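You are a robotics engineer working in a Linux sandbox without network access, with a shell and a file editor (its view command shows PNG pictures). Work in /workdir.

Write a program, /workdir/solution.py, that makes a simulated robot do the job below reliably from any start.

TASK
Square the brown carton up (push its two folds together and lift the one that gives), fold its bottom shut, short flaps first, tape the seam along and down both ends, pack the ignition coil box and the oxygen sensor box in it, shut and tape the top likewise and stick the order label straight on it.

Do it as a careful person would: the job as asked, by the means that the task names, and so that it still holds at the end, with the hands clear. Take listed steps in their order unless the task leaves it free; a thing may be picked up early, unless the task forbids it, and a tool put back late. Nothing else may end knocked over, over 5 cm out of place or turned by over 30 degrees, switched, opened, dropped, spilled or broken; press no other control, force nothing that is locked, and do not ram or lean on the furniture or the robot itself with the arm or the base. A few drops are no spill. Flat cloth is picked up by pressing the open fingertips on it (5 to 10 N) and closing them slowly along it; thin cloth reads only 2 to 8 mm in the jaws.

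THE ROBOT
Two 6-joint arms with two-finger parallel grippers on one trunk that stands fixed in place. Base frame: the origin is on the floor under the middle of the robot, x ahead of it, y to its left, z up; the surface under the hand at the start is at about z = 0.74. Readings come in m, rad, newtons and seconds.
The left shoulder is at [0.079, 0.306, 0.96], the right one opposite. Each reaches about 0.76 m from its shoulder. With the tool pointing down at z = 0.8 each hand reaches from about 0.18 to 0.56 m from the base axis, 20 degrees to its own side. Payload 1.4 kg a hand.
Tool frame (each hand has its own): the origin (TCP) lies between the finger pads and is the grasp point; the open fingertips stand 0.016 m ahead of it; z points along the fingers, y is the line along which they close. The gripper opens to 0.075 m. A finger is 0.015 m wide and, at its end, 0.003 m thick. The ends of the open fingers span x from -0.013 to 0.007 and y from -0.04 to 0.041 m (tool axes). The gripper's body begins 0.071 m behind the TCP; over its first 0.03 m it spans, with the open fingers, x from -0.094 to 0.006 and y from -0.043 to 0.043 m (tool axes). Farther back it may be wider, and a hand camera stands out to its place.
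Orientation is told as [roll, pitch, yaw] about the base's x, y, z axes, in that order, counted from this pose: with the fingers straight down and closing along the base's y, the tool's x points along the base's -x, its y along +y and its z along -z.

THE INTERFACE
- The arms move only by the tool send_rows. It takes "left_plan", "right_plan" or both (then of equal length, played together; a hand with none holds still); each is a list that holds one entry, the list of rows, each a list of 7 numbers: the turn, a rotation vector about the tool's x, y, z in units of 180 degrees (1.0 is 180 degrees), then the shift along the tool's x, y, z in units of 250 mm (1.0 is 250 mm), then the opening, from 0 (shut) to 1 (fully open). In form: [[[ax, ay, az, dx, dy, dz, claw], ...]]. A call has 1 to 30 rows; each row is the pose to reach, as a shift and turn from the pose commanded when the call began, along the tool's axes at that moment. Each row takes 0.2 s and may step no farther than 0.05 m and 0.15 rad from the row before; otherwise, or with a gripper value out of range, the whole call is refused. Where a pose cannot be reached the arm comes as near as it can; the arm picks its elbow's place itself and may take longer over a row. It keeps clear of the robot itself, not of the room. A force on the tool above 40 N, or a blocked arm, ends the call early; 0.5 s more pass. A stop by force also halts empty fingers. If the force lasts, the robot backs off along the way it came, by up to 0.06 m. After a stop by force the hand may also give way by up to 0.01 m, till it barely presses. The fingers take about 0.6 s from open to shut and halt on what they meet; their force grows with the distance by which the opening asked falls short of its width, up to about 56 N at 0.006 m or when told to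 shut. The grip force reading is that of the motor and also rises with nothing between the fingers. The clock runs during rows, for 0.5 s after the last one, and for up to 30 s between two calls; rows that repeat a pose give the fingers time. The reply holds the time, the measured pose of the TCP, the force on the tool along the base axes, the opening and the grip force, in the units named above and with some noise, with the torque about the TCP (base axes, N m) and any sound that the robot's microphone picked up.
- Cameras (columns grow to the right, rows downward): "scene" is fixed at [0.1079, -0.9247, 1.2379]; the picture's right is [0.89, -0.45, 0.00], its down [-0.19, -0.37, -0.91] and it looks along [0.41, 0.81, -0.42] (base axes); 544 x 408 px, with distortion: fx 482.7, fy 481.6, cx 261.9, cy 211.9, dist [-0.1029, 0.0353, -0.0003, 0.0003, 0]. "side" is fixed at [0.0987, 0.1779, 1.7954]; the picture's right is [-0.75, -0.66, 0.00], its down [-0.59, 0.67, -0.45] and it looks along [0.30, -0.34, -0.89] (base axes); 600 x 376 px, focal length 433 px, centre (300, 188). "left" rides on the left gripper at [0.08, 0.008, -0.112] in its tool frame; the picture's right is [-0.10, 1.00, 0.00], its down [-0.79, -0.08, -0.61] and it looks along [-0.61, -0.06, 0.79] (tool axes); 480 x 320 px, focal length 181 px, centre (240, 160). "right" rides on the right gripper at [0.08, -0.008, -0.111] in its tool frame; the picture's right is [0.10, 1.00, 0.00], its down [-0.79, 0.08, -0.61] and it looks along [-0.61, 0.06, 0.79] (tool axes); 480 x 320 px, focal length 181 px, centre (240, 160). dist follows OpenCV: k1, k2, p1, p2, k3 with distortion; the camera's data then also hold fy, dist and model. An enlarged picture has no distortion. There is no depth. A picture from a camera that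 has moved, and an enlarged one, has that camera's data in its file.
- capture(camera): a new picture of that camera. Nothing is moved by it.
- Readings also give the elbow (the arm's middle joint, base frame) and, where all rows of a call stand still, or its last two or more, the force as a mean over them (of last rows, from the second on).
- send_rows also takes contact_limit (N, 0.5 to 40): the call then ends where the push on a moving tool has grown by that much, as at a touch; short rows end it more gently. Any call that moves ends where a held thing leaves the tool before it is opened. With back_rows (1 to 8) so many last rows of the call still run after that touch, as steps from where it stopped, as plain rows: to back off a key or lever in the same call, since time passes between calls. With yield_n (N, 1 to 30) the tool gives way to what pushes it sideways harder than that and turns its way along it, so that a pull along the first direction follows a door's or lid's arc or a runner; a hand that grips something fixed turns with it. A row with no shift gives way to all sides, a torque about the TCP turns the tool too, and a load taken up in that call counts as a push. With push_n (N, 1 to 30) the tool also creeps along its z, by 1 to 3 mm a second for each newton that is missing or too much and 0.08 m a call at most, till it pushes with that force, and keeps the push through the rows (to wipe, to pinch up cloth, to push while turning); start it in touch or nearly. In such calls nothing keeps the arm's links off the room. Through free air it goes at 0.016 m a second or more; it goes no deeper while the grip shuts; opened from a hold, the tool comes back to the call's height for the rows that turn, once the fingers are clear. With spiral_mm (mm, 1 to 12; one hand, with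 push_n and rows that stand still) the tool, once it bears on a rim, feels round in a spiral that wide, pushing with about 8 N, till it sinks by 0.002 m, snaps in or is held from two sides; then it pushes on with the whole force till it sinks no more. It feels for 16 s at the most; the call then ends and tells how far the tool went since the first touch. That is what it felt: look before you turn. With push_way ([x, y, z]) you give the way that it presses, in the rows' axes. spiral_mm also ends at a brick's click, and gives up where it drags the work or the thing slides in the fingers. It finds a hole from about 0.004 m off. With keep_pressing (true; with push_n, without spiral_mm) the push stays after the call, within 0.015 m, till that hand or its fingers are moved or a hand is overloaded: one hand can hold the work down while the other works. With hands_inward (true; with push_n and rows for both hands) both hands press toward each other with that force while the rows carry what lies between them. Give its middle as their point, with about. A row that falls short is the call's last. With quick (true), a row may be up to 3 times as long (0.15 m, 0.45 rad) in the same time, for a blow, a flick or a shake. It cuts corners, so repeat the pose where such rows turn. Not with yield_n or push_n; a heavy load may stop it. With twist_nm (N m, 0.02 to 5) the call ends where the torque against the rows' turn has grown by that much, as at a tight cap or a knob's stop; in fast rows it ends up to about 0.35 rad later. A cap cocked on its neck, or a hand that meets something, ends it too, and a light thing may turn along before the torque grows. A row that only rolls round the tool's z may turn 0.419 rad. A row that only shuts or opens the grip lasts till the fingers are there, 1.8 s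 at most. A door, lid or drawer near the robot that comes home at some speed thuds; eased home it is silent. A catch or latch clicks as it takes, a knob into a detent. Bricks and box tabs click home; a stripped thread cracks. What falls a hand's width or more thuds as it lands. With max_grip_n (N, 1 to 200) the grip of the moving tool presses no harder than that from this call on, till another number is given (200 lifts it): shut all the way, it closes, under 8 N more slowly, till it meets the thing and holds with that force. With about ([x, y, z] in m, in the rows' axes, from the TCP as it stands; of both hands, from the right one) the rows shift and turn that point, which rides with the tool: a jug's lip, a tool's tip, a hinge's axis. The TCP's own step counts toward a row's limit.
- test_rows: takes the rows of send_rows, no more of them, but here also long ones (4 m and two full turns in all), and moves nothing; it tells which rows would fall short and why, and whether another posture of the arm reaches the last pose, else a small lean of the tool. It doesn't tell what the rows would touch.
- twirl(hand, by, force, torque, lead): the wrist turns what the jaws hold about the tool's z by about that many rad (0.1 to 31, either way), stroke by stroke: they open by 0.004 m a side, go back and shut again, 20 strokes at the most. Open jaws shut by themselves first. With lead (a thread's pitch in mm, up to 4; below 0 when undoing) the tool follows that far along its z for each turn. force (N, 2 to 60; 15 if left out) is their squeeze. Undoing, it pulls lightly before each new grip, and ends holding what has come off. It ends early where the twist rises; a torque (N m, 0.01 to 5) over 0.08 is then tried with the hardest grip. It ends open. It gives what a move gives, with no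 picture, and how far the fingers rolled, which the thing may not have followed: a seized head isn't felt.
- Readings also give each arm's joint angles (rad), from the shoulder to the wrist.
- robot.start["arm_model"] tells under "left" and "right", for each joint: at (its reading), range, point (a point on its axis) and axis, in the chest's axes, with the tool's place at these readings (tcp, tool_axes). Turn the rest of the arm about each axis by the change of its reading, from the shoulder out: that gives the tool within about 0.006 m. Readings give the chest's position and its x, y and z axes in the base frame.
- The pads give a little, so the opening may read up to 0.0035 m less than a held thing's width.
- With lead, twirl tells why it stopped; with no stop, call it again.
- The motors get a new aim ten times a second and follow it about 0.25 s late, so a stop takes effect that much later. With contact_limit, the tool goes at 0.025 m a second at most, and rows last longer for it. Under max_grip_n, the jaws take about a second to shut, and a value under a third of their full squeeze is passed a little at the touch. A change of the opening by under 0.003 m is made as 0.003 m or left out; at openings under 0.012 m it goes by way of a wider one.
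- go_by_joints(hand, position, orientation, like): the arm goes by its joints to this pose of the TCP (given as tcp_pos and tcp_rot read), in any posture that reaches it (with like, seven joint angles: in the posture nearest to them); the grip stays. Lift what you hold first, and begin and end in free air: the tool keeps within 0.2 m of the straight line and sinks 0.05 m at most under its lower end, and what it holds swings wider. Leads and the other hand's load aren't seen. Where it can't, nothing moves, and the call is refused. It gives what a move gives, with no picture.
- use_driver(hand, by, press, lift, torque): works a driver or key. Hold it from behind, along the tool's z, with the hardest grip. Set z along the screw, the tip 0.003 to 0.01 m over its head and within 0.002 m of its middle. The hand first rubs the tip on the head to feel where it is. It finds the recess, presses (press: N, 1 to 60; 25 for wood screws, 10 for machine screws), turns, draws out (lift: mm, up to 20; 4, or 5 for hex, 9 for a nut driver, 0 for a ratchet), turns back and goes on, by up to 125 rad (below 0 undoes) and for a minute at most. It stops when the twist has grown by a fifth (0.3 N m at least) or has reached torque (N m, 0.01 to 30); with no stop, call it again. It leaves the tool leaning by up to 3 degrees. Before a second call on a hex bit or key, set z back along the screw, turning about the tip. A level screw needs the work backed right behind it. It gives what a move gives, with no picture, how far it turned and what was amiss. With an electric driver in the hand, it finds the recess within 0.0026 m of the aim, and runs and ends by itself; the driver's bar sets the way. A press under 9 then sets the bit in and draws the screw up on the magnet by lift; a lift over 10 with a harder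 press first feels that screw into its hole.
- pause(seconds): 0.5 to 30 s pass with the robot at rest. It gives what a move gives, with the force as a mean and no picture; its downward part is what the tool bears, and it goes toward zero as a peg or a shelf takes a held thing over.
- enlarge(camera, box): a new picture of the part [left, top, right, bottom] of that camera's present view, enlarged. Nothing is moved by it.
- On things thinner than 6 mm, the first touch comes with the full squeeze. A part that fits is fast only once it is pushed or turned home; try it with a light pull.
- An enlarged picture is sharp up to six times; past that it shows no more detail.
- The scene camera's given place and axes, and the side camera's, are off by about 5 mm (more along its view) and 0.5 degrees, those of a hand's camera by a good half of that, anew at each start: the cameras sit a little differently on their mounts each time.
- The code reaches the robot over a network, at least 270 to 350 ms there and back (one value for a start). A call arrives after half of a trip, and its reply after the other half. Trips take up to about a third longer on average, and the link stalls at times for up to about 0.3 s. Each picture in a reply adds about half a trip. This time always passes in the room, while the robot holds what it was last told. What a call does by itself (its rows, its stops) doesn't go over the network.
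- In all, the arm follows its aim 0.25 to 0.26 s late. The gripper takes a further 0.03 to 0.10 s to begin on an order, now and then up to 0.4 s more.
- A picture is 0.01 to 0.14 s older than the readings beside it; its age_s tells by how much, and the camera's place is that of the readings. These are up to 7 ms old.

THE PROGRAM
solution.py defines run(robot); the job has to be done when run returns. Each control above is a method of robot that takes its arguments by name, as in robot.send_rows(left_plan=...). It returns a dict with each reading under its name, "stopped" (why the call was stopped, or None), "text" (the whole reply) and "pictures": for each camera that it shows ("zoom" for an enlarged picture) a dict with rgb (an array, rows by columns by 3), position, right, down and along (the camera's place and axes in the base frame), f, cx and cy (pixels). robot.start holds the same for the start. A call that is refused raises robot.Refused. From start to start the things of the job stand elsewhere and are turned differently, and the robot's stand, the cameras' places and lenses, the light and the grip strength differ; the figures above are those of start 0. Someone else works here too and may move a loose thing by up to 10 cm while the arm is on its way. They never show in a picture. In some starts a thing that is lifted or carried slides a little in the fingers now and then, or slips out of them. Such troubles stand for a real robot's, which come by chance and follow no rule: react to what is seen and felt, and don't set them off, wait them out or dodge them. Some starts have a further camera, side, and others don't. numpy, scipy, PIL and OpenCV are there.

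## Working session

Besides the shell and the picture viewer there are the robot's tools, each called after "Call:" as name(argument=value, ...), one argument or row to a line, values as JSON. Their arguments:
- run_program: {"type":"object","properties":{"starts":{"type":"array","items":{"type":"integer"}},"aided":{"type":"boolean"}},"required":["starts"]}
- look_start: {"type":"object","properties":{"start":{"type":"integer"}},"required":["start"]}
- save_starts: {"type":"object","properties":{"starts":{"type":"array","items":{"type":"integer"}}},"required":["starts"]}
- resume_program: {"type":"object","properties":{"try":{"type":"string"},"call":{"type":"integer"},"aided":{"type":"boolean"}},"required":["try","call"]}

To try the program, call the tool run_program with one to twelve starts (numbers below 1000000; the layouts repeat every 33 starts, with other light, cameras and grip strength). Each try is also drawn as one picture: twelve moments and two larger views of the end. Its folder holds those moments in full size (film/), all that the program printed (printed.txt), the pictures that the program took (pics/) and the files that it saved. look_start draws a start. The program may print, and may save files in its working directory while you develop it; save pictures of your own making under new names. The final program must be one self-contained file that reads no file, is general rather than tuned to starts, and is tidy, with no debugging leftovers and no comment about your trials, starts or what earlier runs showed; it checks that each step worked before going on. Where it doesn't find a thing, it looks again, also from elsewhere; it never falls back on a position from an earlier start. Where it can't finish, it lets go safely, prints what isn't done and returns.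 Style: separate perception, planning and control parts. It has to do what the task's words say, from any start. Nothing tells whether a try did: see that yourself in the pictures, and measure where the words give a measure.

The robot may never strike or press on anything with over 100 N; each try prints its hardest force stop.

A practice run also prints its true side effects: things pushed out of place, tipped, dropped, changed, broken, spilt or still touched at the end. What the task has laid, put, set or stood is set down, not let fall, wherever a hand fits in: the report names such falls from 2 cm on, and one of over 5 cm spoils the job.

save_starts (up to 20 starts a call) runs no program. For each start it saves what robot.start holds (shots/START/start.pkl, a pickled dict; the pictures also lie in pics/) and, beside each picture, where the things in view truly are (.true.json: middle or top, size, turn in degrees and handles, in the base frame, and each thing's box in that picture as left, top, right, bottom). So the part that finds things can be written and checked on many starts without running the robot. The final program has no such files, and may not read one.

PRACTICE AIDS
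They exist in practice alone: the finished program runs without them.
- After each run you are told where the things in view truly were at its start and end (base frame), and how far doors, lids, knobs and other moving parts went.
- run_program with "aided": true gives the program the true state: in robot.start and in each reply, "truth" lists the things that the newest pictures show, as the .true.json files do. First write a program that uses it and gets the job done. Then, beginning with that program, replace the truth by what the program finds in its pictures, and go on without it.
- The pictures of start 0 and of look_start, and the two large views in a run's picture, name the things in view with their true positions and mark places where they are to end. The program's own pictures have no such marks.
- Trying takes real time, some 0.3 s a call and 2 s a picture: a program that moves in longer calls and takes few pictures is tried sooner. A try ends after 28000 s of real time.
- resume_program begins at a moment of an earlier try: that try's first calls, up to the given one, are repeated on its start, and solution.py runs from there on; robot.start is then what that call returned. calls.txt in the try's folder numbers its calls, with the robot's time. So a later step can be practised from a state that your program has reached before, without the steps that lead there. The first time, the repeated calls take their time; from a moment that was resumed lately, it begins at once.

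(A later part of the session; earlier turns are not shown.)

Call:
run_program(
  starts=[256,257,258,259,261,262,263,264,265],
)

```text
start 256: the program ran to its end; ended at 1191 s after 430 calls; force stops 0; side effects: none; picture: runs/077_start256/film.png
truly, at the start (base frame, m): brown carton middle [0.431, -0.244, 0.742], turned -113.0 degrees; ignition coil box middle [0.426, 0.196, 0.762], turned 117.0 degrees; brown carton inside top [0.39, -0.227, 0.818], turned -113.0 degrees; oxygen sensor box middle [0.417, -0.031, 0.76], turned -132.0 degrees; order label middle [0.554, 0.071, 0.815], turned -126.0 degrees; brown carton front bottom flap middle [0.349, -0.21, 0.742], turned to 0.0 degrees (shut 90.0, open 0.0); brown carton left bottom flap middle [0.365, -0.183, 0.748], turned to 0.0 degrees (shut 90.0, open 0.0); brown carton back bottom flap middle [0.292, -0.348, 0.751], turned to 0.0 degrees (shut 90.0, open 0.0); brown carton left wall middle [0.443, -0.216, 0.748], turned to 2.0 degrees (shut 90.0, open 0.0); brown carton right bottom flap middle [0.283, -0.377, 0.744], turned to -0.0 degrees (shut 90.0, open 0.0); brown carton back wall middle [0.373, -0.382, 0.751], turned to 178.0 degrees (shut 90.0, open 0.0); brown carton left top flap middle [0.521, -0.249, 0.748], turned to 0.0 degrees (shut 90.0, open 0.0); brown carton front top flap middle [0.513, -0.278, 0.742], turned to 0.0 degrees (shut 90.0, open 0.0); brown carton back top flap middle [0.455, -0.416, 0.751], turned to 0.0 degrees (shut 90.0, open 0.0); label feeder middle [0.58, 0.052, 0.777], turned -126.0 degrees
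truly, at the end (base frame, m): brown carton middle [0.46, -0.053, 0.792], turned -39.0 degrees; order label middle [0.381, -0.143, 0.845], turned -129.0 degrees; brown carton back top flap middle [0.389, -0.144, 0.843], turned to 90.2 degrees (shut 90.0, open 0.0); brown carton back wall middle [0.364, -0.174, 0.792], turned to 91.0 degrees (shut 90.0, open 0.0); brown carton right top flap middle [0.465, -0.157, 0.839], turned to 89.9 degrees (shut 90.0, open 0.0); brown carton left top flap middle [0.359, -0.07, 0.839], turned to 89.9 degrees (shut 90.0, open 0.0); brown carton front top flap middle [0.436, -0.083, 0.843], turned to 90.2 degrees (shut 90.0, open 0.0); brown carton left wall middle [0.329, -0.046, 0.792], turned to 89.0 degrees (shut 90.0, open 0.0); brown carton right wall middle [0.495, -0.181, 0.792], turned to 89.0 degrees (shut 90.0, open 0.0); label feeder middle [0.58, 0.052, 0.777], turned -126.0 degrees
truly, parts that move: brown carton front bottom flap turns from 90 (shut) to 0 (open) degrees: 0 at the start, 0 to 90.3 on the way, 90 at the end; brown carton left bottom flap turns from 90 (shut) to 0 (open) degrees: 0 at the start, 0 to 135 on the way, 89.7 at the end; brown carton back bottom flap turns from 90 (shut) to 0 (open) degrees: 0 at the start, -10.6 to 90.3 on the way, 90 at the end; brown carton left wall turns from 90 (shut) to 0 (open) degrees: 2 at the start, 2 to 135 on the way, 89 at the end; brown carton right bottom flap turns from 90 (shut) to 0 (open) degrees: -0 at the start, -0 to 135 on the way, 89.7 at the end; brown carton back wall turns from 90 (shut) to 0 (open) degrees: 178 at the start, 45 to 178 on the way, 91 at the end; brown carton left top flap turns from 90 (shut) to 0 (open) degrees: 0 at the start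, 0 to 127.1 on the way, 89.9 at the end; brown carton front top flap turns from 90 (shut) to 0 (open) degrees: 0 at the start, -10.8 to 90.3 on the way, 90.2 at the end
The carton is packed, taped and labelled.

start 257: the program ran to its end; ended at 1186 s after 441 calls; force stops 0; side effects: none; picture: runs/077_start257/film.png
truly, at the start (base frame, m): ignition coil box middle [0.429, 0.086, 0.762], turned 173.0 degrees; brown carton inside top [0.428, -0.137, 0.818], turned -99.0 degrees; oxygen sensor box middle [0.441, 0.211, 0.76], turned 152.0 degrees; order label middle [0.659, 0.147, 0.815], turned -85.0 degrees; brown carton left bottom flap middle [0.394, -0.101, 0.748], turned to 0.0 degrees (shut 90.0, open 0.0); brown carton front bottom flap middle [0.385, -0.13, 0.742], turned to 0.0 degrees (shut 90.0, open 0.0); brown carton back bottom flap middle [0.36, -0.277, 0.751], turned to 0.0 degrees (shut 90.0, open 0.0); brown carton left wall middle [0.477, -0.114, 0.748], turned to 2.0 degrees (shut 90.0, open 0.0); brown carton back wall middle [0.448, -0.292, 0.751], turned to 178.0 degrees (shut 90.0, open 0.0); brown carton left top flap middle [0.561, -0.128, 0.748], turned to 0.0 degrees (shut 90.0, open 0.0); brown carton front top flap middle [0.56, -0.159, 0.742], turned to 0.0 degrees (shut 90.0, open 0.0); brown carton back top flap middle [0.536, -0.307, 0.751], turned to 0.0 degrees (shut 90.0, open 0.0)
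truly, at the end (base frame, m): brown carton middle [0.46, -0.057, 0.792], turned -40.0 degrees; order label middle [0.384, -0.146, 0.845], turned -130.0 degrees; brown carton back top flap middle [0.387, -0.146, 0.843], turned to 90.2 degrees (shut 90.0, open 0.0); brown carton right top flap middle [0.463, -0.161, 0.839], turned to 89.9 degrees (shut 90.0, open 0.0); brown carton back wall middle [0.362, -0.176, 0.792], turned to 91.0 degrees (shut 90.0, open 0.0); brown carton left top flap middle [0.359, -0.071, 0.839], turned to 89.9 degrees (shut 90.0, open 0.0); brown carton front top flap middle [0.435, -0.086, 0.843], turned to 90.2 degrees (shut 90.0, open 0.0); brown carton right wall middle [0.493, -0.185, 0.792], turned to 89.0 degrees (shut 90.0, open 0.0); brown carton left wall middle [0.329, -0.047, 0.792], turned to 89.0 degrees (shut 90.0, open 0.0); red tape gun middle [0.522, -0.516, 0.769], turned 10.0 degrees
truly, parts that move: brown carton left bottom flap turns from 90 (shut) to 0 (open) degrees: 0 at the start, 0 to 135.2 on the way, 89.7 at the end; brown carton front bottom flap turns from 90 (shut) to 0 (open) degrees: 0 at the start, -1 to 90.3 on the way, 90 at the end; brown carton back bottom flap turns from 90 (shut) to 0 (open) degrees: 0 at the start, -12.2 to 90.3 on the way, 90 at the end; brown carton left wall turns from 90 (shut) to 0 (open) degrees: 2 at the start, 2 to 135 on the way, 89 at the end; brown carton back wall turns from 90 (shut) to 0 (open) degrees: 178 at the start, 45 to 178 on the way, 91 at the end; brown carton left top flap turns from 90 (shut) to 0 (open) degrees: 0 at the start, 0 to 127 on the way, 89.9 at the end; brown carton front top flap turns from 90 (shut) to 0 (open) degrees: 0 at the start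, -11.4 to 90.3 on the way, 90.2 at the end; brown carton back top flap turns from 90 (shut) to 0 (open) degrees: 0 at the start, -0.6 to 90.3 on the way, 90.2 at the end
The carton is packed, taped and labelled.

start 258: the program ran to its end; ended at 1367 s after 512 calls; force stops 0; side effects: none; picture: runs/077_start258/film.png
truly, at the start (base frame, m): brown carton middle [0.401, -0.164, 0.742], turned -106.0 degrees; ignition coil box middle [0.32, 0.115, 0.762], turned -111.0 degrees; brown carton inside top [0.358, -0.152, 0.818], turned -106.0 degrees; oxygen sensor box middle [0.524, 0.067, 0.76], turned -163.0 degrees; order label middle [0.451, 0.217, 0.815], turned -96.0 degrees; brown carton front bottom flap middle [0.315, -0.14, 0.742], turned to 0.0 degrees (shut 90.0, open 0.0); brown carton left bottom flap middle [0.327, -0.112, 0.748], turned to 0.0 degrees (shut 90.0, open 0.0); brown carton left wall middle [0.409, -0.135, 0.748], turned to 2.0 degrees (shut 90.0, open 0.0); brown carton back bottom flap middle [0.275, -0.284, 0.751], turned to 0.0 degrees (shut 90.0, open 0.0); brown carton back wall middle [0.361, -0.308, 0.751], turned to 178.0 degrees (shut 90.0, open 0.0); brown carton left top flap middle [0.491, -0.157, 0.748], turned to 0.0 degrees (shut 90.0, open 0.0); brown carton front top flap middle [0.487, -0.187, 0.742], turned to 0.0 degrees (shut 90.0, open 0.0); brown carton back top flap middle [0.446, -0.332, 0.751], turned to 0.0 degrees (shut 90.0, open 0.0); label feeder middle [0.484, 0.214, 0.777], turned -96.0 degrees; red tape gun middle [0.428, -0.518, 0.769], turned 18.0 degrees; leaflet middle [0.756, -0.165, 0.873], turned -89.0 degrees
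truly, at the end (base frame, m): brown carton middle [0.465, -0.057, 0.792], turned -40.0 degrees; order label middle [0.388, -0.14, 0.845], turned -129.0 degrees; brown carton back top flap middle [0.391, -0.146, 0.843], turned to 90.2 degrees (shut 90.0, open 0.0); brown carton back wall middle [0.366, -0.175, 0.792], turned to 90.6 degrees (shut 90.0, open 0.0); brown carton right top flap middle [0.468, -0.161, 0.839], turned to 89.9 degrees (shut 90.0, open 0.0); brown carton left top flap middle [0.364, -0.071, 0.839], turned to 89.9 degrees (shut 90.0, open 0.0); brown carton front top flap middle [0.44, -0.086, 0.843], turned to 90.2 degrees (shut 90.0, open 0.0); brown carton right wall middle [0.497, -0.186, 0.792], turned to 89.4 degrees (shut 90.0, open 0.0); brown carton left wall middle [0.334, -0.047, 0.792], turned to 89.4 degrees (shut 90.0, open 0.0); red tape gun middle [0.426, -0.515, 0.769], turned 18.0 degrees; label feeder middle [0.484, 0.214, 0.777], turned -96.0 degrees
truly, parts that move: brown carton front bottom flap turns from 90 (shut) to 0 (open) degrees: 0 at the start, -0.4 to 90.3 on the way, 90 at the end; brown carton left bottom flap turns from 90 (shut) to 0 (open) degrees: 0 at the start, 0 to 135 on the way, 89.7 at the end; brown carton left wall turns from 90 (shut) to 0 (open) degrees: 2 at the start, 2 to 135 on the way, 89.4 at the end; brown carton back bottom flap turns from 90 (shut) to 0 (open) degrees: 0 at the start, -11.4 to 90.3 on the way, 90 at the end; brown carton back wall turns from 90 (shut) to 0 (open) degrees: 178 at the start, 45 to 178 on the way, 90.6 at the end; brown carton left top flap turns from 90 (shut) to 0 (open) degrees: 0 at the start, 0 to 127.1 on the way, 89.9 at the end; brown carton front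 top flap turns from 90 (shut) to 0 (open) degrees: 0 at the start, -11.8 to 90.3 on the way, 90.2 at the end; brown carton back top flap turns from 90 (shut) to 0 (open) degrees: 0 at the start, 0 to 90.3 on the way, 90.2 at the end
Trying to pack the first box: stopped in row 4 (left hand): the held thing left the tool; the commanded pose is now the measured one
Trying to pack the second box: stopped in row 6 (right hand): the held thing left the tool; the commanded pose is now the measured one
The carton is packed, taped and labelled.

start 259: the program ran to its end; ended at 1174 s after 420 calls; force stops 0; side effects: none; picture: runs/077_start259/film.png
truly, at the start (base frame, m): brown carton middle [0.479, -0.088, 0.742], turned -64.0 degrees; ignition coil box middle [0.386, 0.193, 0.762], turned -90.0 degrees; brown carton inside top [0.439, -0.107, 0.818], turned -64.0 degrees; oxygen sensor box middle [0.517, 0.222, 0.76], turned -10.0 degrees; order label middle [0.632, 0.299, 0.815], turned -103.0 degrees; brown carton left bottom flap middle [0.389, -0.098, 0.748], turned to 0.0 degrees (shut 90.0, open 0.0); brown carton front bottom flap middle [0.399, -0.127, 0.742], turned to 0.0 degrees (shut 90.0, open 0.0); brown carton left wall middle [0.466, -0.061, 0.748], turned to 2.0 degrees (shut 90.0, open 0.0); brown carton back bottom flap middle [0.465, -0.261, 0.751], turned to 0.0 degrees (shut 90.0, open 0.0); brown carton left top flap middle [0.542, -0.023, 0.748], turned to 0.0 degrees (shut 90.0, open 0.0); brown carton front top flap middle [0.559, -0.049, 0.742], turned to 0.0 degrees (shut 90.0, open 0.0); brown carton back wall middle [0.545, -0.222, 0.751], turned to 178.0 degrees (shut 90.0, open 0.0); brown carton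 right bottom flap middle [0.482, -0.287, 0.744], turned to -0.0 degrees (shut 90.0, open 0.0); brown carton right wall middle [0.558, -0.25, 0.744], turned to 2.0 degrees (shut 90.0, open 0.0); brown carton back top flap middle [0.625, -0.183, 0.751], turned to 0.0 degrees (shut 90.0, open 0.0)
truly, at the end (base frame, m): brown carton middle [0.489, -0.054, 0.792], turned -40.0 degrees; order label middle [0.412, -0.145, 0.845], turned -130.0 degrees; brown carton back top flap middle [0.416, -0.144, 0.843], turned to 90.2 degrees (shut 90.0, open 0.0); brown carton left top flap middle [0.388, -0.069, 0.839], turned to 89.9 degrees (shut 90.0, open 0.0); brown carton back wall middle [0.391, -0.173, 0.792], turned to 91.1 degrees (shut 90.0, open 0.0); brown carton right top flap middle [0.492, -0.158, 0.839], turned to 89.9 degrees (shut 90.0, open 0.0); brown carton front top flap middle [0.464, -0.083, 0.843], turned to 90.2 degrees (shut 90.0, open 0.0); brown carton left wall middle [0.358, -0.044, 0.792], turned to 88.9 degrees (shut 90.0, open 0.0); brown carton right wall middle [0.522, -0.183, 0.792], turned to 88.9 degrees (shut 90.0, open 0.0)
truly, parts that move: brown carton left bottom flap turns from 90 (shut) to 0 (open) degrees: 0 at the start, 0 to 134.8 on the way, 89.7 at the end; brown carton front bottom flap turns from 90 (shut) to 0 (open) degrees: 0 at the start, -0.4 to 90.3 on the way, 90 at the end; brown carton left wall turns from 90 (shut) to 0 (open) degrees: 2 at the start, 2 to 135 on the way, 88.9 at the end; brown carton back bottom flap turns from 90 (shut) to 0 (open) degrees: 0 at the start, -11.6 to 90.3 on the way, 90 at the end; brown carton left top flap turns from 90 (shut) to 0 (open) degrees: 0 at the start, 0 to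 127.1 on the way, 89.9 at the end; brown carton front top flap turns from 90 (shut) to 0 (open) degrees: 0 at the start, -11.7 to 90.3 on the way, 90.2 at the end; brown carton back wall turns from 90 (shut) to 0 (open) degrees: 178 at the start, 45 to 178 on the way, 91.1 at the end; brown carton right bottom flap turns from 90 (shut) to 0 (open) degrees: -0 at the start, -0.2 to 136.6 on the way, 89.7 at the end
The carton is packed, taped and labelled.

start 261: the program ran to its end; ended at 1013 s after 445 calls; force stops 0; side effects: none; picture: runs/077_start261/film.png
truly, at the start (base frame, m): brown carton middle [0.339, -0.052, 0.742], turned -76.0 degrees; ignition coil box middle [0.229, 0.162, 0.762], turned -77.0 degrees; brown carton inside top [0.296, -0.063, 0.818], turned -76.0 degrees; oxygen sensor box middle [0.382, 0.15, 0.76], turned -54.0 degrees; order label middle [0.517, 0.167, 0.815], turned -106.0 degrees; brown carton left wall middle [0.332, -0.023, 0.748], turned to 2.0 degrees (shut 90.0, open 0.0); brown carton front bottom flap middle [0.253, -0.074, 0.742], turned to 0.0 degrees (shut 90.0, open 0.0); brown carton left bottom flap middle [0.25, -0.044, 0.748], turned to 0.0 degrees (shut 90.0, open 0.0); brown carton back wall middle [0.376, -0.197, 0.751], turned to 178.0 degrees (shut 90.0, open 0.0); brown carton back bottom flap middle [0.29, -0.219, 0.751], turned to 0.0 degrees (shut 90.0, open 0.0); brown carton left top flap middle [0.414, -0.002, 0.748], turned to 0.0 degrees (shut 90.0, open 0.0); brown carton front top flap middle [0.426, -0.03, 0.742], turned to 0.0 degrees (shut 90.0, open 0.0); brown carton right wall middle [0.384, -0.227, 0.744], turned to 2.0 degrees (shut 90.0, open 0.0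); brown carton back top flap middle [0.463, -0.176, 0.751], turned to 0.0 degrees (shut 90.0, open 0.0); brown carton right bottom flap middle [0.302, -0.248, 0.744], turned to -0.0 degrees (shut 90.0, open 0.0); brown carton right top flap middle [0.466, -0.206, 0.744], turned to -0.0 degrees (shut 90.0, open 0.0)
truly, at the end (base frame, m): brown carton middle [0.497, -0.203, 0.792], turned -78.0 degrees; ignition coil box middle [0.285, 0.106, 0.762], turned -60.0 degrees; brown carton inside top [0.422, -0.22, 0.748], turned -78.0 degrees; oxygen sensor box middle [0.382, 0.15, 0.76], turned -54.0 degrees; order label middle [0.517, 0.167, 0.815], turned -106.0 degrees; brown carton back top flap middle [0.347, -0.237, 0.881], turned to 0.9 degrees (shut 90.0, open 0.0); brown carton right top flap middle [0.445, -0.325, 0.877], turned to -0.0 degrees (shut 90.0, open 0.0); brown carton front top flap middle [0.496, -0.203, 0.881], turned to 0.5 degrees (shut 90.0, open 0.0); brown carton left top flap middle [0.399, -0.116, 0.877], turned to 1.0 degrees (shut 90.0, open 0.0); brown carton back wall middle [0.347, -0.237, 0.792], turned to 90.5 degrees (shut 90.0, open 0.0); brown carton right wall middle [0.444, -0.325, 0.792], turned to 89.5 degrees (shut 90.0, open 0.0); brown carton left wall middle [0.399, -0.116, 0.792], turned to 89.5 degrees (shut 90.0, open 0.0); brown carton back bottom flap middle [0.384, -0.229, 0.742], turned to 90.2 degrees (shut 90.0, open 0.0); brown carton right bottom flap middle [0.436, -0.287, 0.746], turned to 89.9 degrees (shut 90.0, open 0.0); brown carton front bottom flap middle [0.459, -0.211, 0.742], turned to 90.2 degrees (shut 90.0, open 0.0); brown carton left bottom flap middle [0.407, -0.153, 0.746], turned to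 89.9 degrees (shut 90.0, open 0.0)
truly, parts that move: brown carton left wall turns from 90 (shut) to 0 (open) degrees: 2 at the start, 2 to 135 on the way, 89.5 at the end; brown carton front bottom flap turns from 90 (shut) to 0 (open) degrees: 0 at the start, 0 to 90.3 on the way, 90.2 at the end; brown carton left bottom flap turns from 90 (shut) to 0 (open) degrees: 0 at the start, 0 to 134.3 on the way, 89.9 at the end; brown carton back wall turns from 90 (shut) to 0 (open) degrees: 178 at the start, 45 to 178 on the way, 90.5 at the end; brown carton back bottom flap turns from 90 (shut) to 0 (open) degrees: 0 at the start, -11 to 90.3 on the way, 90.2 at the end; brown carton left top flap turns from 90 (shut) to 0 (open) degrees: 0 at the start, 0 to 5.1 on the way, 1 at the end; brown carton front top flap turns from 90 (shut) to 0 (open) degrees: 0 at the start, -10.9 to 10.8 on the way, 0.5 at the end; brown carton right wall turns from 90 (shut) to 0 (open) degrees: 2 at the start, 2 to 135 on the way, 89.5 at the end
Trying to pack the first box: the right hand cannot take the ignition coil box
Trying to pack the first box: an arm fell short of its aim
Trying to pack the first box: an arm fell short of its aim
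Trying to pack the first box: an arm fell short of its aim
Trying to pack the first box: an arm fell short of its aim
Trying to pack the first box: an arm fell short of its aim
Trying to withdraw: an arm fell short of its aim
Trying to pack the first box: an arm fell short of its aim
Not done: pack the first box, pack the second box, fold the right top flap, fold the left top flap, fold the front top flap, fold the back top flap, tape the top, lay the label on, press the label down

start 262: the program ran to its end; ended at 1233 s after 449 calls; force stops 0; side effects: none; picture: runs/077_start262/film.png
truly, at the start (base frame, m): brown carton middle [0.469, -0.257, 0.742], turned -105.0 degrees; ignition coil box middle [0.403, 0.085, 0.762], turned -75.0 degrees; brown carton inside top [0.426, -0.246, 0.818], turned -105.0 degrees; oxygen sensor box middle [0.387, -0.081, 0.76], turned -4.0 degrees; order label middle [0.524, 0.162, 0.815], turned -62.0 degrees; brown carton back bottom flap middle [0.345, -0.379, 0.751], turned to 0.0 degrees (shut 90.0, open 0.0); brown carton front bottom flap middle [0.384, -0.234, 0.742], turned to 0.0 degrees (shut 90.0, open 0.0); brown carton left bottom flap middle [0.395, -0.206, 0.748], turned to 0.0 degrees (shut 90.0, open 0.0); brown carton right bottom flap middle [0.341, -0.409, 0.744], turned to -0.0 degrees (shut 90.0, open 0.0); brown carton back wall middle [0.431, -0.402, 0.751], turned to 178.0 degrees (shut 90.0, open 0.0); brown carton left wall middle [0.477, -0.228, 0.748], turned to 2.0 degrees (shut 90.0, open 0.0); brown carton right wall middle [0.424, -0.431, 0.744], turned to 2.0 degrees (shut 90.0, open 0.0); brown carton back top flap middle [0.517, -0.424, 0.751], turned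 to 0.0 degrees (shut 90.0, open 0.0); brown carton front top flap middle [0.555, -0.279, 0.742], turned to 0.0 degrees (shut 90.0, open 0.0); brown carton left top flap middle [0.559, -0.249, 0.748], turned to 0.0 degrees (shut 90.0, open 0.0); brown carton right top flap middle [0.506, -0.453, 0.744], turned to -0.0 degrees (shut 90.0, open 0.0)
truly, at the end (base frame, m): brown carton middle [0.451, -0.048, 0.792], turned -40.0 degrees; order label middle [0.374, -0.134, 0.845], turned -127.0 degrees; brown carton back top flap middle [0.379, -0.138, 0.843], turned to 90.2 degrees (shut 90.0, open 0.0); brown carton back wall middle [0.354, -0.167, 0.792], turned to 90.8 degrees (shut 90.0, open 0.0); brown carton right top flap middle [0.455, -0.152, 0.839], turned to 89.9 degrees (shut 90.0, open 0.0); brown carton left top flap middle [0.35, -0.064, 0.839], turned to 89.9 degrees (shut 90.0, open 0.0); brown carton front top flap middle [0.427, -0.077, 0.843], turned to 90.2 degrees (shut 90.0, open 0.0); brown carton left wall middle [0.32, -0.04, 0.792], turned to 89.2 degrees (shut 90.0, open 0.0); brown carton right wall middle [0.485, -0.176, 0.792], turned to 89.2 degrees (shut 90.0, open 0.0); label feeder middle [0.553, 0.177, 0.777], turned -62.0 degrees
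truly, parts that move: brown carton back bottom flap turns from 90 (shut) to 0 (open) degrees: 0 at the start, -11.3 to 90.3 on the way, 90 at the end; brown carton front bottom flap turns from 90 (shut) to 0 (open) degrees: 0 at the start, 0 to 90.3 on the way, 90 at the end; brown carton left bottom flap turns from 90 (shut) to 0 (open) degrees: 0 at the start, 0 to 135.1 on the way, 89.7 at the end; brown carton right bottom flap turns from 90 (shut) to 0 (open) degrees: -0 at the start, -0 to 135.7 on the way, 89.7 at the end; brown carton back wall turns from 90 (shut) to 0 (open) degrees: 178 at the start, 45 to 178 on the way, 90.8 at the end; brown carton left wall turns from 90 (shut) to 0 (open) degrees: 2 at the start, 2 to 135 on the way, 89.2 at the end; brown carton right wall turns from 90 (shut) to 0 (open) degrees: 2 at the start, 2 to 135 on the way, 89.2 at the end; brown carton back top flap turns from 90 (shut) to 0 (open) degrees: 0 at the start, -0.5 to 90.3 on the way, 90.2 at the end
The carton is packed, taped and labelled.

start 263: the program ran to its end; ended at 1282 s after 497 calls; force stops 0; side effects: none; picture: runs/077_start263/film.png
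truly, at the start (base frame, m): brown carton middle [0.514, -0.093, 0.742], turned -114.0 degrees; ignition coil box middle [0.428, 0.263, 0.762], turned -26.0 degrees; brown carton inside top [0.473, -0.075, 0.818], turned -114.0 degrees; oxygen sensor box middle [0.444, 0.103, 0.76], turned 0.0 degrees; order label middle [0.592, 0.268, 0.815], turned -114.0 degrees; brown carton back bottom flap middle [0.372, -0.194, 0.751], turned to 0.0 degrees (shut 90.0, open 0.0); brown carton right bottom flap middle [0.364, -0.223, 0.744], turned to -0.0 degrees (shut 90.0, open 0.0); brown carton front bottom flap middle [0.432, -0.057, 0.742], turned to 0.0 degrees (shut 90.0, open 0.0); brown carton left bottom flap middle [0.448, -0.031, 0.748], turned to 0.0 degrees (shut 90.0, open 0.0); brown carton back wall middle [0.453, -0.23, 0.751], turned to 178.0 degrees (shut 90.0, open 0.0); brown carton left wall middle [0.526, -0.065, 0.748], turned to 2.0 degrees (shut 90.0, open 0.0); label feeder middle [0.622, 0.254, 0.777], turned -114.0 degrees; brown carton back top flap middle [0.535, -0.266, 0.751], turned to 0.0 degrees (shut 90.0, open 0.0); brown carton front top flap middle [0.595, -0.128, 0.742], turned to 0.0 degrees (shut 90.0, open 0.0); brown carton left top flap middle [0.604, -0.099, 0.748], turned to 0.0 degrees (shut 90.0, open 0.0)
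truly, at the end (base frame, m): brown carton middle [0.467, -0.057, 0.792], turned -40.0 degrees; order label middle [0.39, -0.145, 0.845], turned -131.0 degrees; brown carton back top flap middle [0.394, -0.147, 0.843], turned to 90.2 degrees (shut 90.0, open 0.0); brown carton right top flap middle [0.47, -0.161, 0.839], turned to 89.9 degrees (shut 90.0, open 0.0); brown carton back wall middle [0.369, -0.176, 0.792], turned to 90.8 degrees (shut 90.0, open 0.0); brown carton left top flap middle [0.366, -0.072, 0.839], turned to 89.9 degrees (shut 90.0, open 0.0); brown carton front top flap middle [0.443, -0.086, 0.843], turned to 90.2 degrees (shut 90.0, open 0.0); brown carton right wall middle [0.5, -0.186, 0.792], turned to 89.2 degrees (shut 90.0, open 0.0); brown carton left wall middle [0.337, -0.047, 0.792], turned to 89.2 degrees (shut 90.0, open 0.0); brown carton front bottom flap middle [0.443, -0.086, 0.742], turned to 90.0 degrees (shut 90.0, open 0.0); red tape gun middle [0.524, -0.5, 0.769], turned -13.0 degrees
truly, parts that move: brown carton back bottom flap turns from 90 (shut) to 0 (open) degrees: 0 at the start, -11.7 to 90.3 on the way, 90 at the end; brown carton right bottom flap turns from 90 (shut) to 0 (open) degrees: -0 at the start, -0 to 136.6 on the way, 89.7 at the end; brown carton front bottom flap turns from 90 (shut) to 0 (open) degrees: 0 at the start, -0.1 to 90.3 on the way, 90 at the end; brown carton left bottom flap turns from 90 (shut) to 0 (open) degrees: 0 at the start, 0 to 135.2 on the way, 89.7 at the end; brown carton back wall turns from 90 (shut) to 0 (open) degrees: 178 at the start, 45 to 178 on the way, 90.8 at the end; brown carton left wall turns from 90 (shut) to 0 (open) degrees: 2 at the start, 2 to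 135 on the way, 89.2 at the end; brown carton back top flap turns from 90 (shut) to 0 (open) degrees: 0 at the start, -0.8 to 90.3 on the way, 90.2 at the end; brown carton front top flap turns from 90 (shut) to 0 (open) degrees: 0 at the start, -12 to 90.3 on the way, 90.2 at the end
Trying to pack the second box: stopped in row 5 (right hand): the held thing left the tool; the commanded pose is now the measured one
Trying to put the gun back: stopped in row 5 (right hand): the held thing left the tool; the commanded pose is now the measured one
The carton is packed, taped and labelled.

start 264: the program ran to its end; ended at 1222 s after 452 calls; force stops 0; side effects: none; picture: runs/077_start264/film.png
truly, at the start (base frame, m): ignition coil box middle [0.303, 0.005, 0.762], turned -84.0 degrees; brown carton inside top [0.355, -0.275, 0.818], turned -51.0 degrees; oxygen sensor box middle [0.483, 0.004, 0.76], turned -116.0 degrees; order label middle [0.647, 0.011, 0.815], turned -74.0 degrees; brown carton left bottom flap middle [0.305, -0.277, 0.748], turned to 0.0 degrees (shut 90.0, open 0.0); brown carton front bottom flap middle [0.321, -0.303, 0.742], turned to 0.0 degrees (shut 90.0, open 0.0); brown carton left wall middle [0.371, -0.224, 0.748], turned to 2.0 degrees (shut 90.0, open 0.0); brown carton left top flap middle [0.437, -0.17, 0.748], turned to 0.0 degrees (shut 90.0, open 0.0); brown carton front top flap middle [0.459, -0.191, 0.742], turned to 0.0 degrees (shut 90.0, open 0.0); brown carton back bottom flap middle [0.415, -0.42, 0.751], turned to 0.0 degrees (shut 90.0, open 0.0); brown carton back wall middle [0.484, -0.364, 0.751], turned to 178.0 degrees (shut 90.0, open 0.0); brown carton right bottom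 flap middle [0.437, -0.441, 0.744], turned to -0.0 degrees (shut 90.0, open 0.0); brown carton right wall middle [0.503, -0.387, 0.744], turned to 2.0 degrees (shut 90.0, open 0.0); brown carton back top flap middle [0.553, -0.308, 0.751], turned to 0.0 degrees (shut 90.0, open 0.0); brown carton right top flap middle [0.569, -0.334, 0.744], turned to -0.0 degrees (shut 90.0, open 0.0); scrap tray middle [0.605, 0.637, 0.755], turned -89.0 degrees
truly, at the end (base frame, m): brown carton middle [0.471, -0.055, 0.792], turned -40.0 degrees; order label middle [0.395, -0.143, 0.845], turned -129.0 degrees; brown carton back top flap middle [0.398, -0.144, 0.843], turned to 90.2 degrees (shut 90.0, open 0.0); brown carton back wall middle [0.373, -0.174, 0.792], turned to 90.5 degrees (shut 90.0, open 0.0); brown carton right top flap middle [0.475, -0.159, 0.839], turned to 89.9 degrees (shut 90.0, open 0.0); brown carton left top flap middle [0.37, -0.07, 0.839], turned to 89.9 degrees (shut 90.0, open 0.0); brown carton front top flap middle [0.447, -0.084, 0.843], turned to 90.2 degrees (shut 90.0, open 0.0); brown carton right wall middle [0.504, -0.183, 0.792], turned to 89.5 degrees (shut 90.0, open 0.0); brown carton left wall middle [0.34, -0.046, 0.792], turned to 89.5 degrees (shut 90.0, open 0.0)
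truly, parts that move: brown carton left bottom flap turns from 90 (shut) to 0 (open) degrees: 0 at the start, 0 to 135.1 on the way, 89.7 at the end; brown carton front bottom flap turns from 90 (shut) to 0 (open) degrees: 0 at the start, 0 to 90.3 on the way, 90 at the end; brown carton left wall turns from 90 (shut) to 0 (open) degrees: 2 at the start, 2 to 135 on the way, 89.5 at the end; brown carton left top flap turns from 90 (shut) to 0 (open) degrees: 0 at the start, 0 to 127 on the way, 89.9 at the end; brown carton front top flap turns from 90 (shut) to 0 (open) degrees: 0 at the start, -11.3 to 90.3 on the way, 90.2 at the end; brown carton back bottom flap turns from 90 (shut) to 0 (open) degrees: 0 at the start, -10.4 to 90.3 on the way, 90 at the end; brown carton back wall turns from 90 (shut) to 0 (open) degrees: 178 at the start, 45 to 178 on the way, 90.5 at the end; brown carton right bottom flap turns from 90 (shut) to 0 (open) degrees: -0 at the start, -0.1 to 135.5 on the way, 89.7 at the end
The carton is packed, taped and labelled.

start 265: the program ran to its end; ended at 1178 s after 453 calls; force stops 0; side effects: none; picture: runs/077_start265/film.png
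truly, at the start (base frame, m): brown carton middle [0.512, -0.194, 0.742], turned -119.0 degrees; ignition coil box middle [0.449, 0.082, 0.762], turned -153.0 degrees; brown carton inside top [0.472, -0.173, 0.818], turned -119.0 degrees; oxygen sensor box middle [0.689, -0.012, 0.76], turned -177.0 degrees; order label middle [0.682, 0.136, 0.815], turned -83.0 degrees; brown carton back bottom flap middle [0.362, -0.283, 0.751], turned to 0.0 degrees (shut 90.0, open 0.0); brown carton back wall middle [0.439, -0.326, 0.751], turned to 178.0 degrees (shut 90.0, open 0.0); brown carton front bottom flap middle [0.434, -0.152, 0.742], turned to 0.0 degrees (shut 90.0, open 0.0); brown carton left bottom flap middle [0.452, -0.127, 0.748], turned to 0.0 degrees (shut 90.0, open 0.0); brown carton left wall middle [0.526, -0.168, 0.748], turned to 2.0 degrees (shut 90.0, open 0.0); brown carton back top flap middle [0.517, -0.368, 0.751], turned to 0.0 degrees (shut 90.0, open 0.0); brown carton front top flap middle [0.589, -0.237, 0.742], turned to 0.0 degrees (shut 90.0, open 0.0); brown carton left top flap middle [0.6, -0.209, 0.748], turned to 0.0 degrees (shut 90.0, open 0.0); red tape gun middle [0.476, -0.543, 0.769], turned -18.0 degrees
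truly, at the end (base frame, m): brown carton middle [0.474, -0.053, 0.792], turned -40.0 degrees; order label middle [0.408, -0.147, 0.845], turned -129.0 degrees; brown carton back top flap middle [0.402, -0.143, 0.843], turned to 90.2 degrees (shut 90.0, open 0.0); brown carton right top flap middle [0.478, -0.157, 0.839], turned to 89.9 degrees (shut 90.0, open 0.0); brown carton back wall middle [0.378, -0.173, 0.792], turned to 91.1 degrees (shut 90.0, open 0.0); brown carton left top flap middle [0.373, -0.069, 0.839], turned to 89.9 degrees (shut 90.0, open 0.0); brown carton front top flap middle [0.449, -0.082, 0.843], turned to 90.2 degrees (shut 90.0, open 0.0); brown carton right wall middle [0.508, -0.181, 0.792], turned to 88.9 degrees (shut 90.0, open 0.0); brown carton left wall middle [0.343, -0.045, 0.792], turned to 88.9 degrees (shut 90.0, open 0.0); red tape gun middle [0.478, -0.54, 0.769], turned -18.0 degrees
truly, parts that move: brown carton back bottom flap turns from 90 (shut) to 0 (open) degrees: 0 at the start, -11.9 to 90.3 on the way, 90 at the end; brown carton back wall turns from 90 (shut) to 0 (open) degrees: 178 at the start, 45 to 178 on the way, 91.1 at the end; brown carton front bottom flap turns from 90 (shut) to 0 (open) degrees: 0 at the start, 0 to 90.3 on the way, 90 at the end; brown carton left bottom flap turns from 90 (shut) to 0 (open) degrees: 0 at the start, 0 to 135.9 on the way, 89.7 at the end; brown carton left wall turns from 90 (shut) to 0 (open) degrees: 2 at the start, 2 to 135 on the way, 88.9 at the end; brown carton back top flap turns from 90 (shut) to 0 (open) degrees: 0 at the start, -0.4 to 90.3 on the way, 90.2 at the end; brown carton front top flap turns from 90 (shut) to 0 (open) degrees: 0 at the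 start, -12 to 90.3 on the way, 90.2 at the end; brown carton left top flap turns from 90 (shut) to 0 (open) degrees: 0 at the start, 0 to 125.5 on the way, 89.9 at the end
The carton is packed, taped and labelled.
```

```bash
cd /workdir && export OMP_NUM_THREADS=1 && python tools/verify.py 077 view/v077a.jpg 0 4; python tools/verify.py 077 view/v077b.jpg 5 9; ls runs/077_start261; wc runs/077_start261/calls.txt; grep -n -i "short\|reach\|refus" runs/077_start261/calls.txt | head -20 | cut -c1-400
```

```text
calls.txt
film
film.png
pics
printed.txt
solution.py
 443 1772 9302 runs/077_start261/calls.txt
```

View /workdir/runs/077_start261/film.png

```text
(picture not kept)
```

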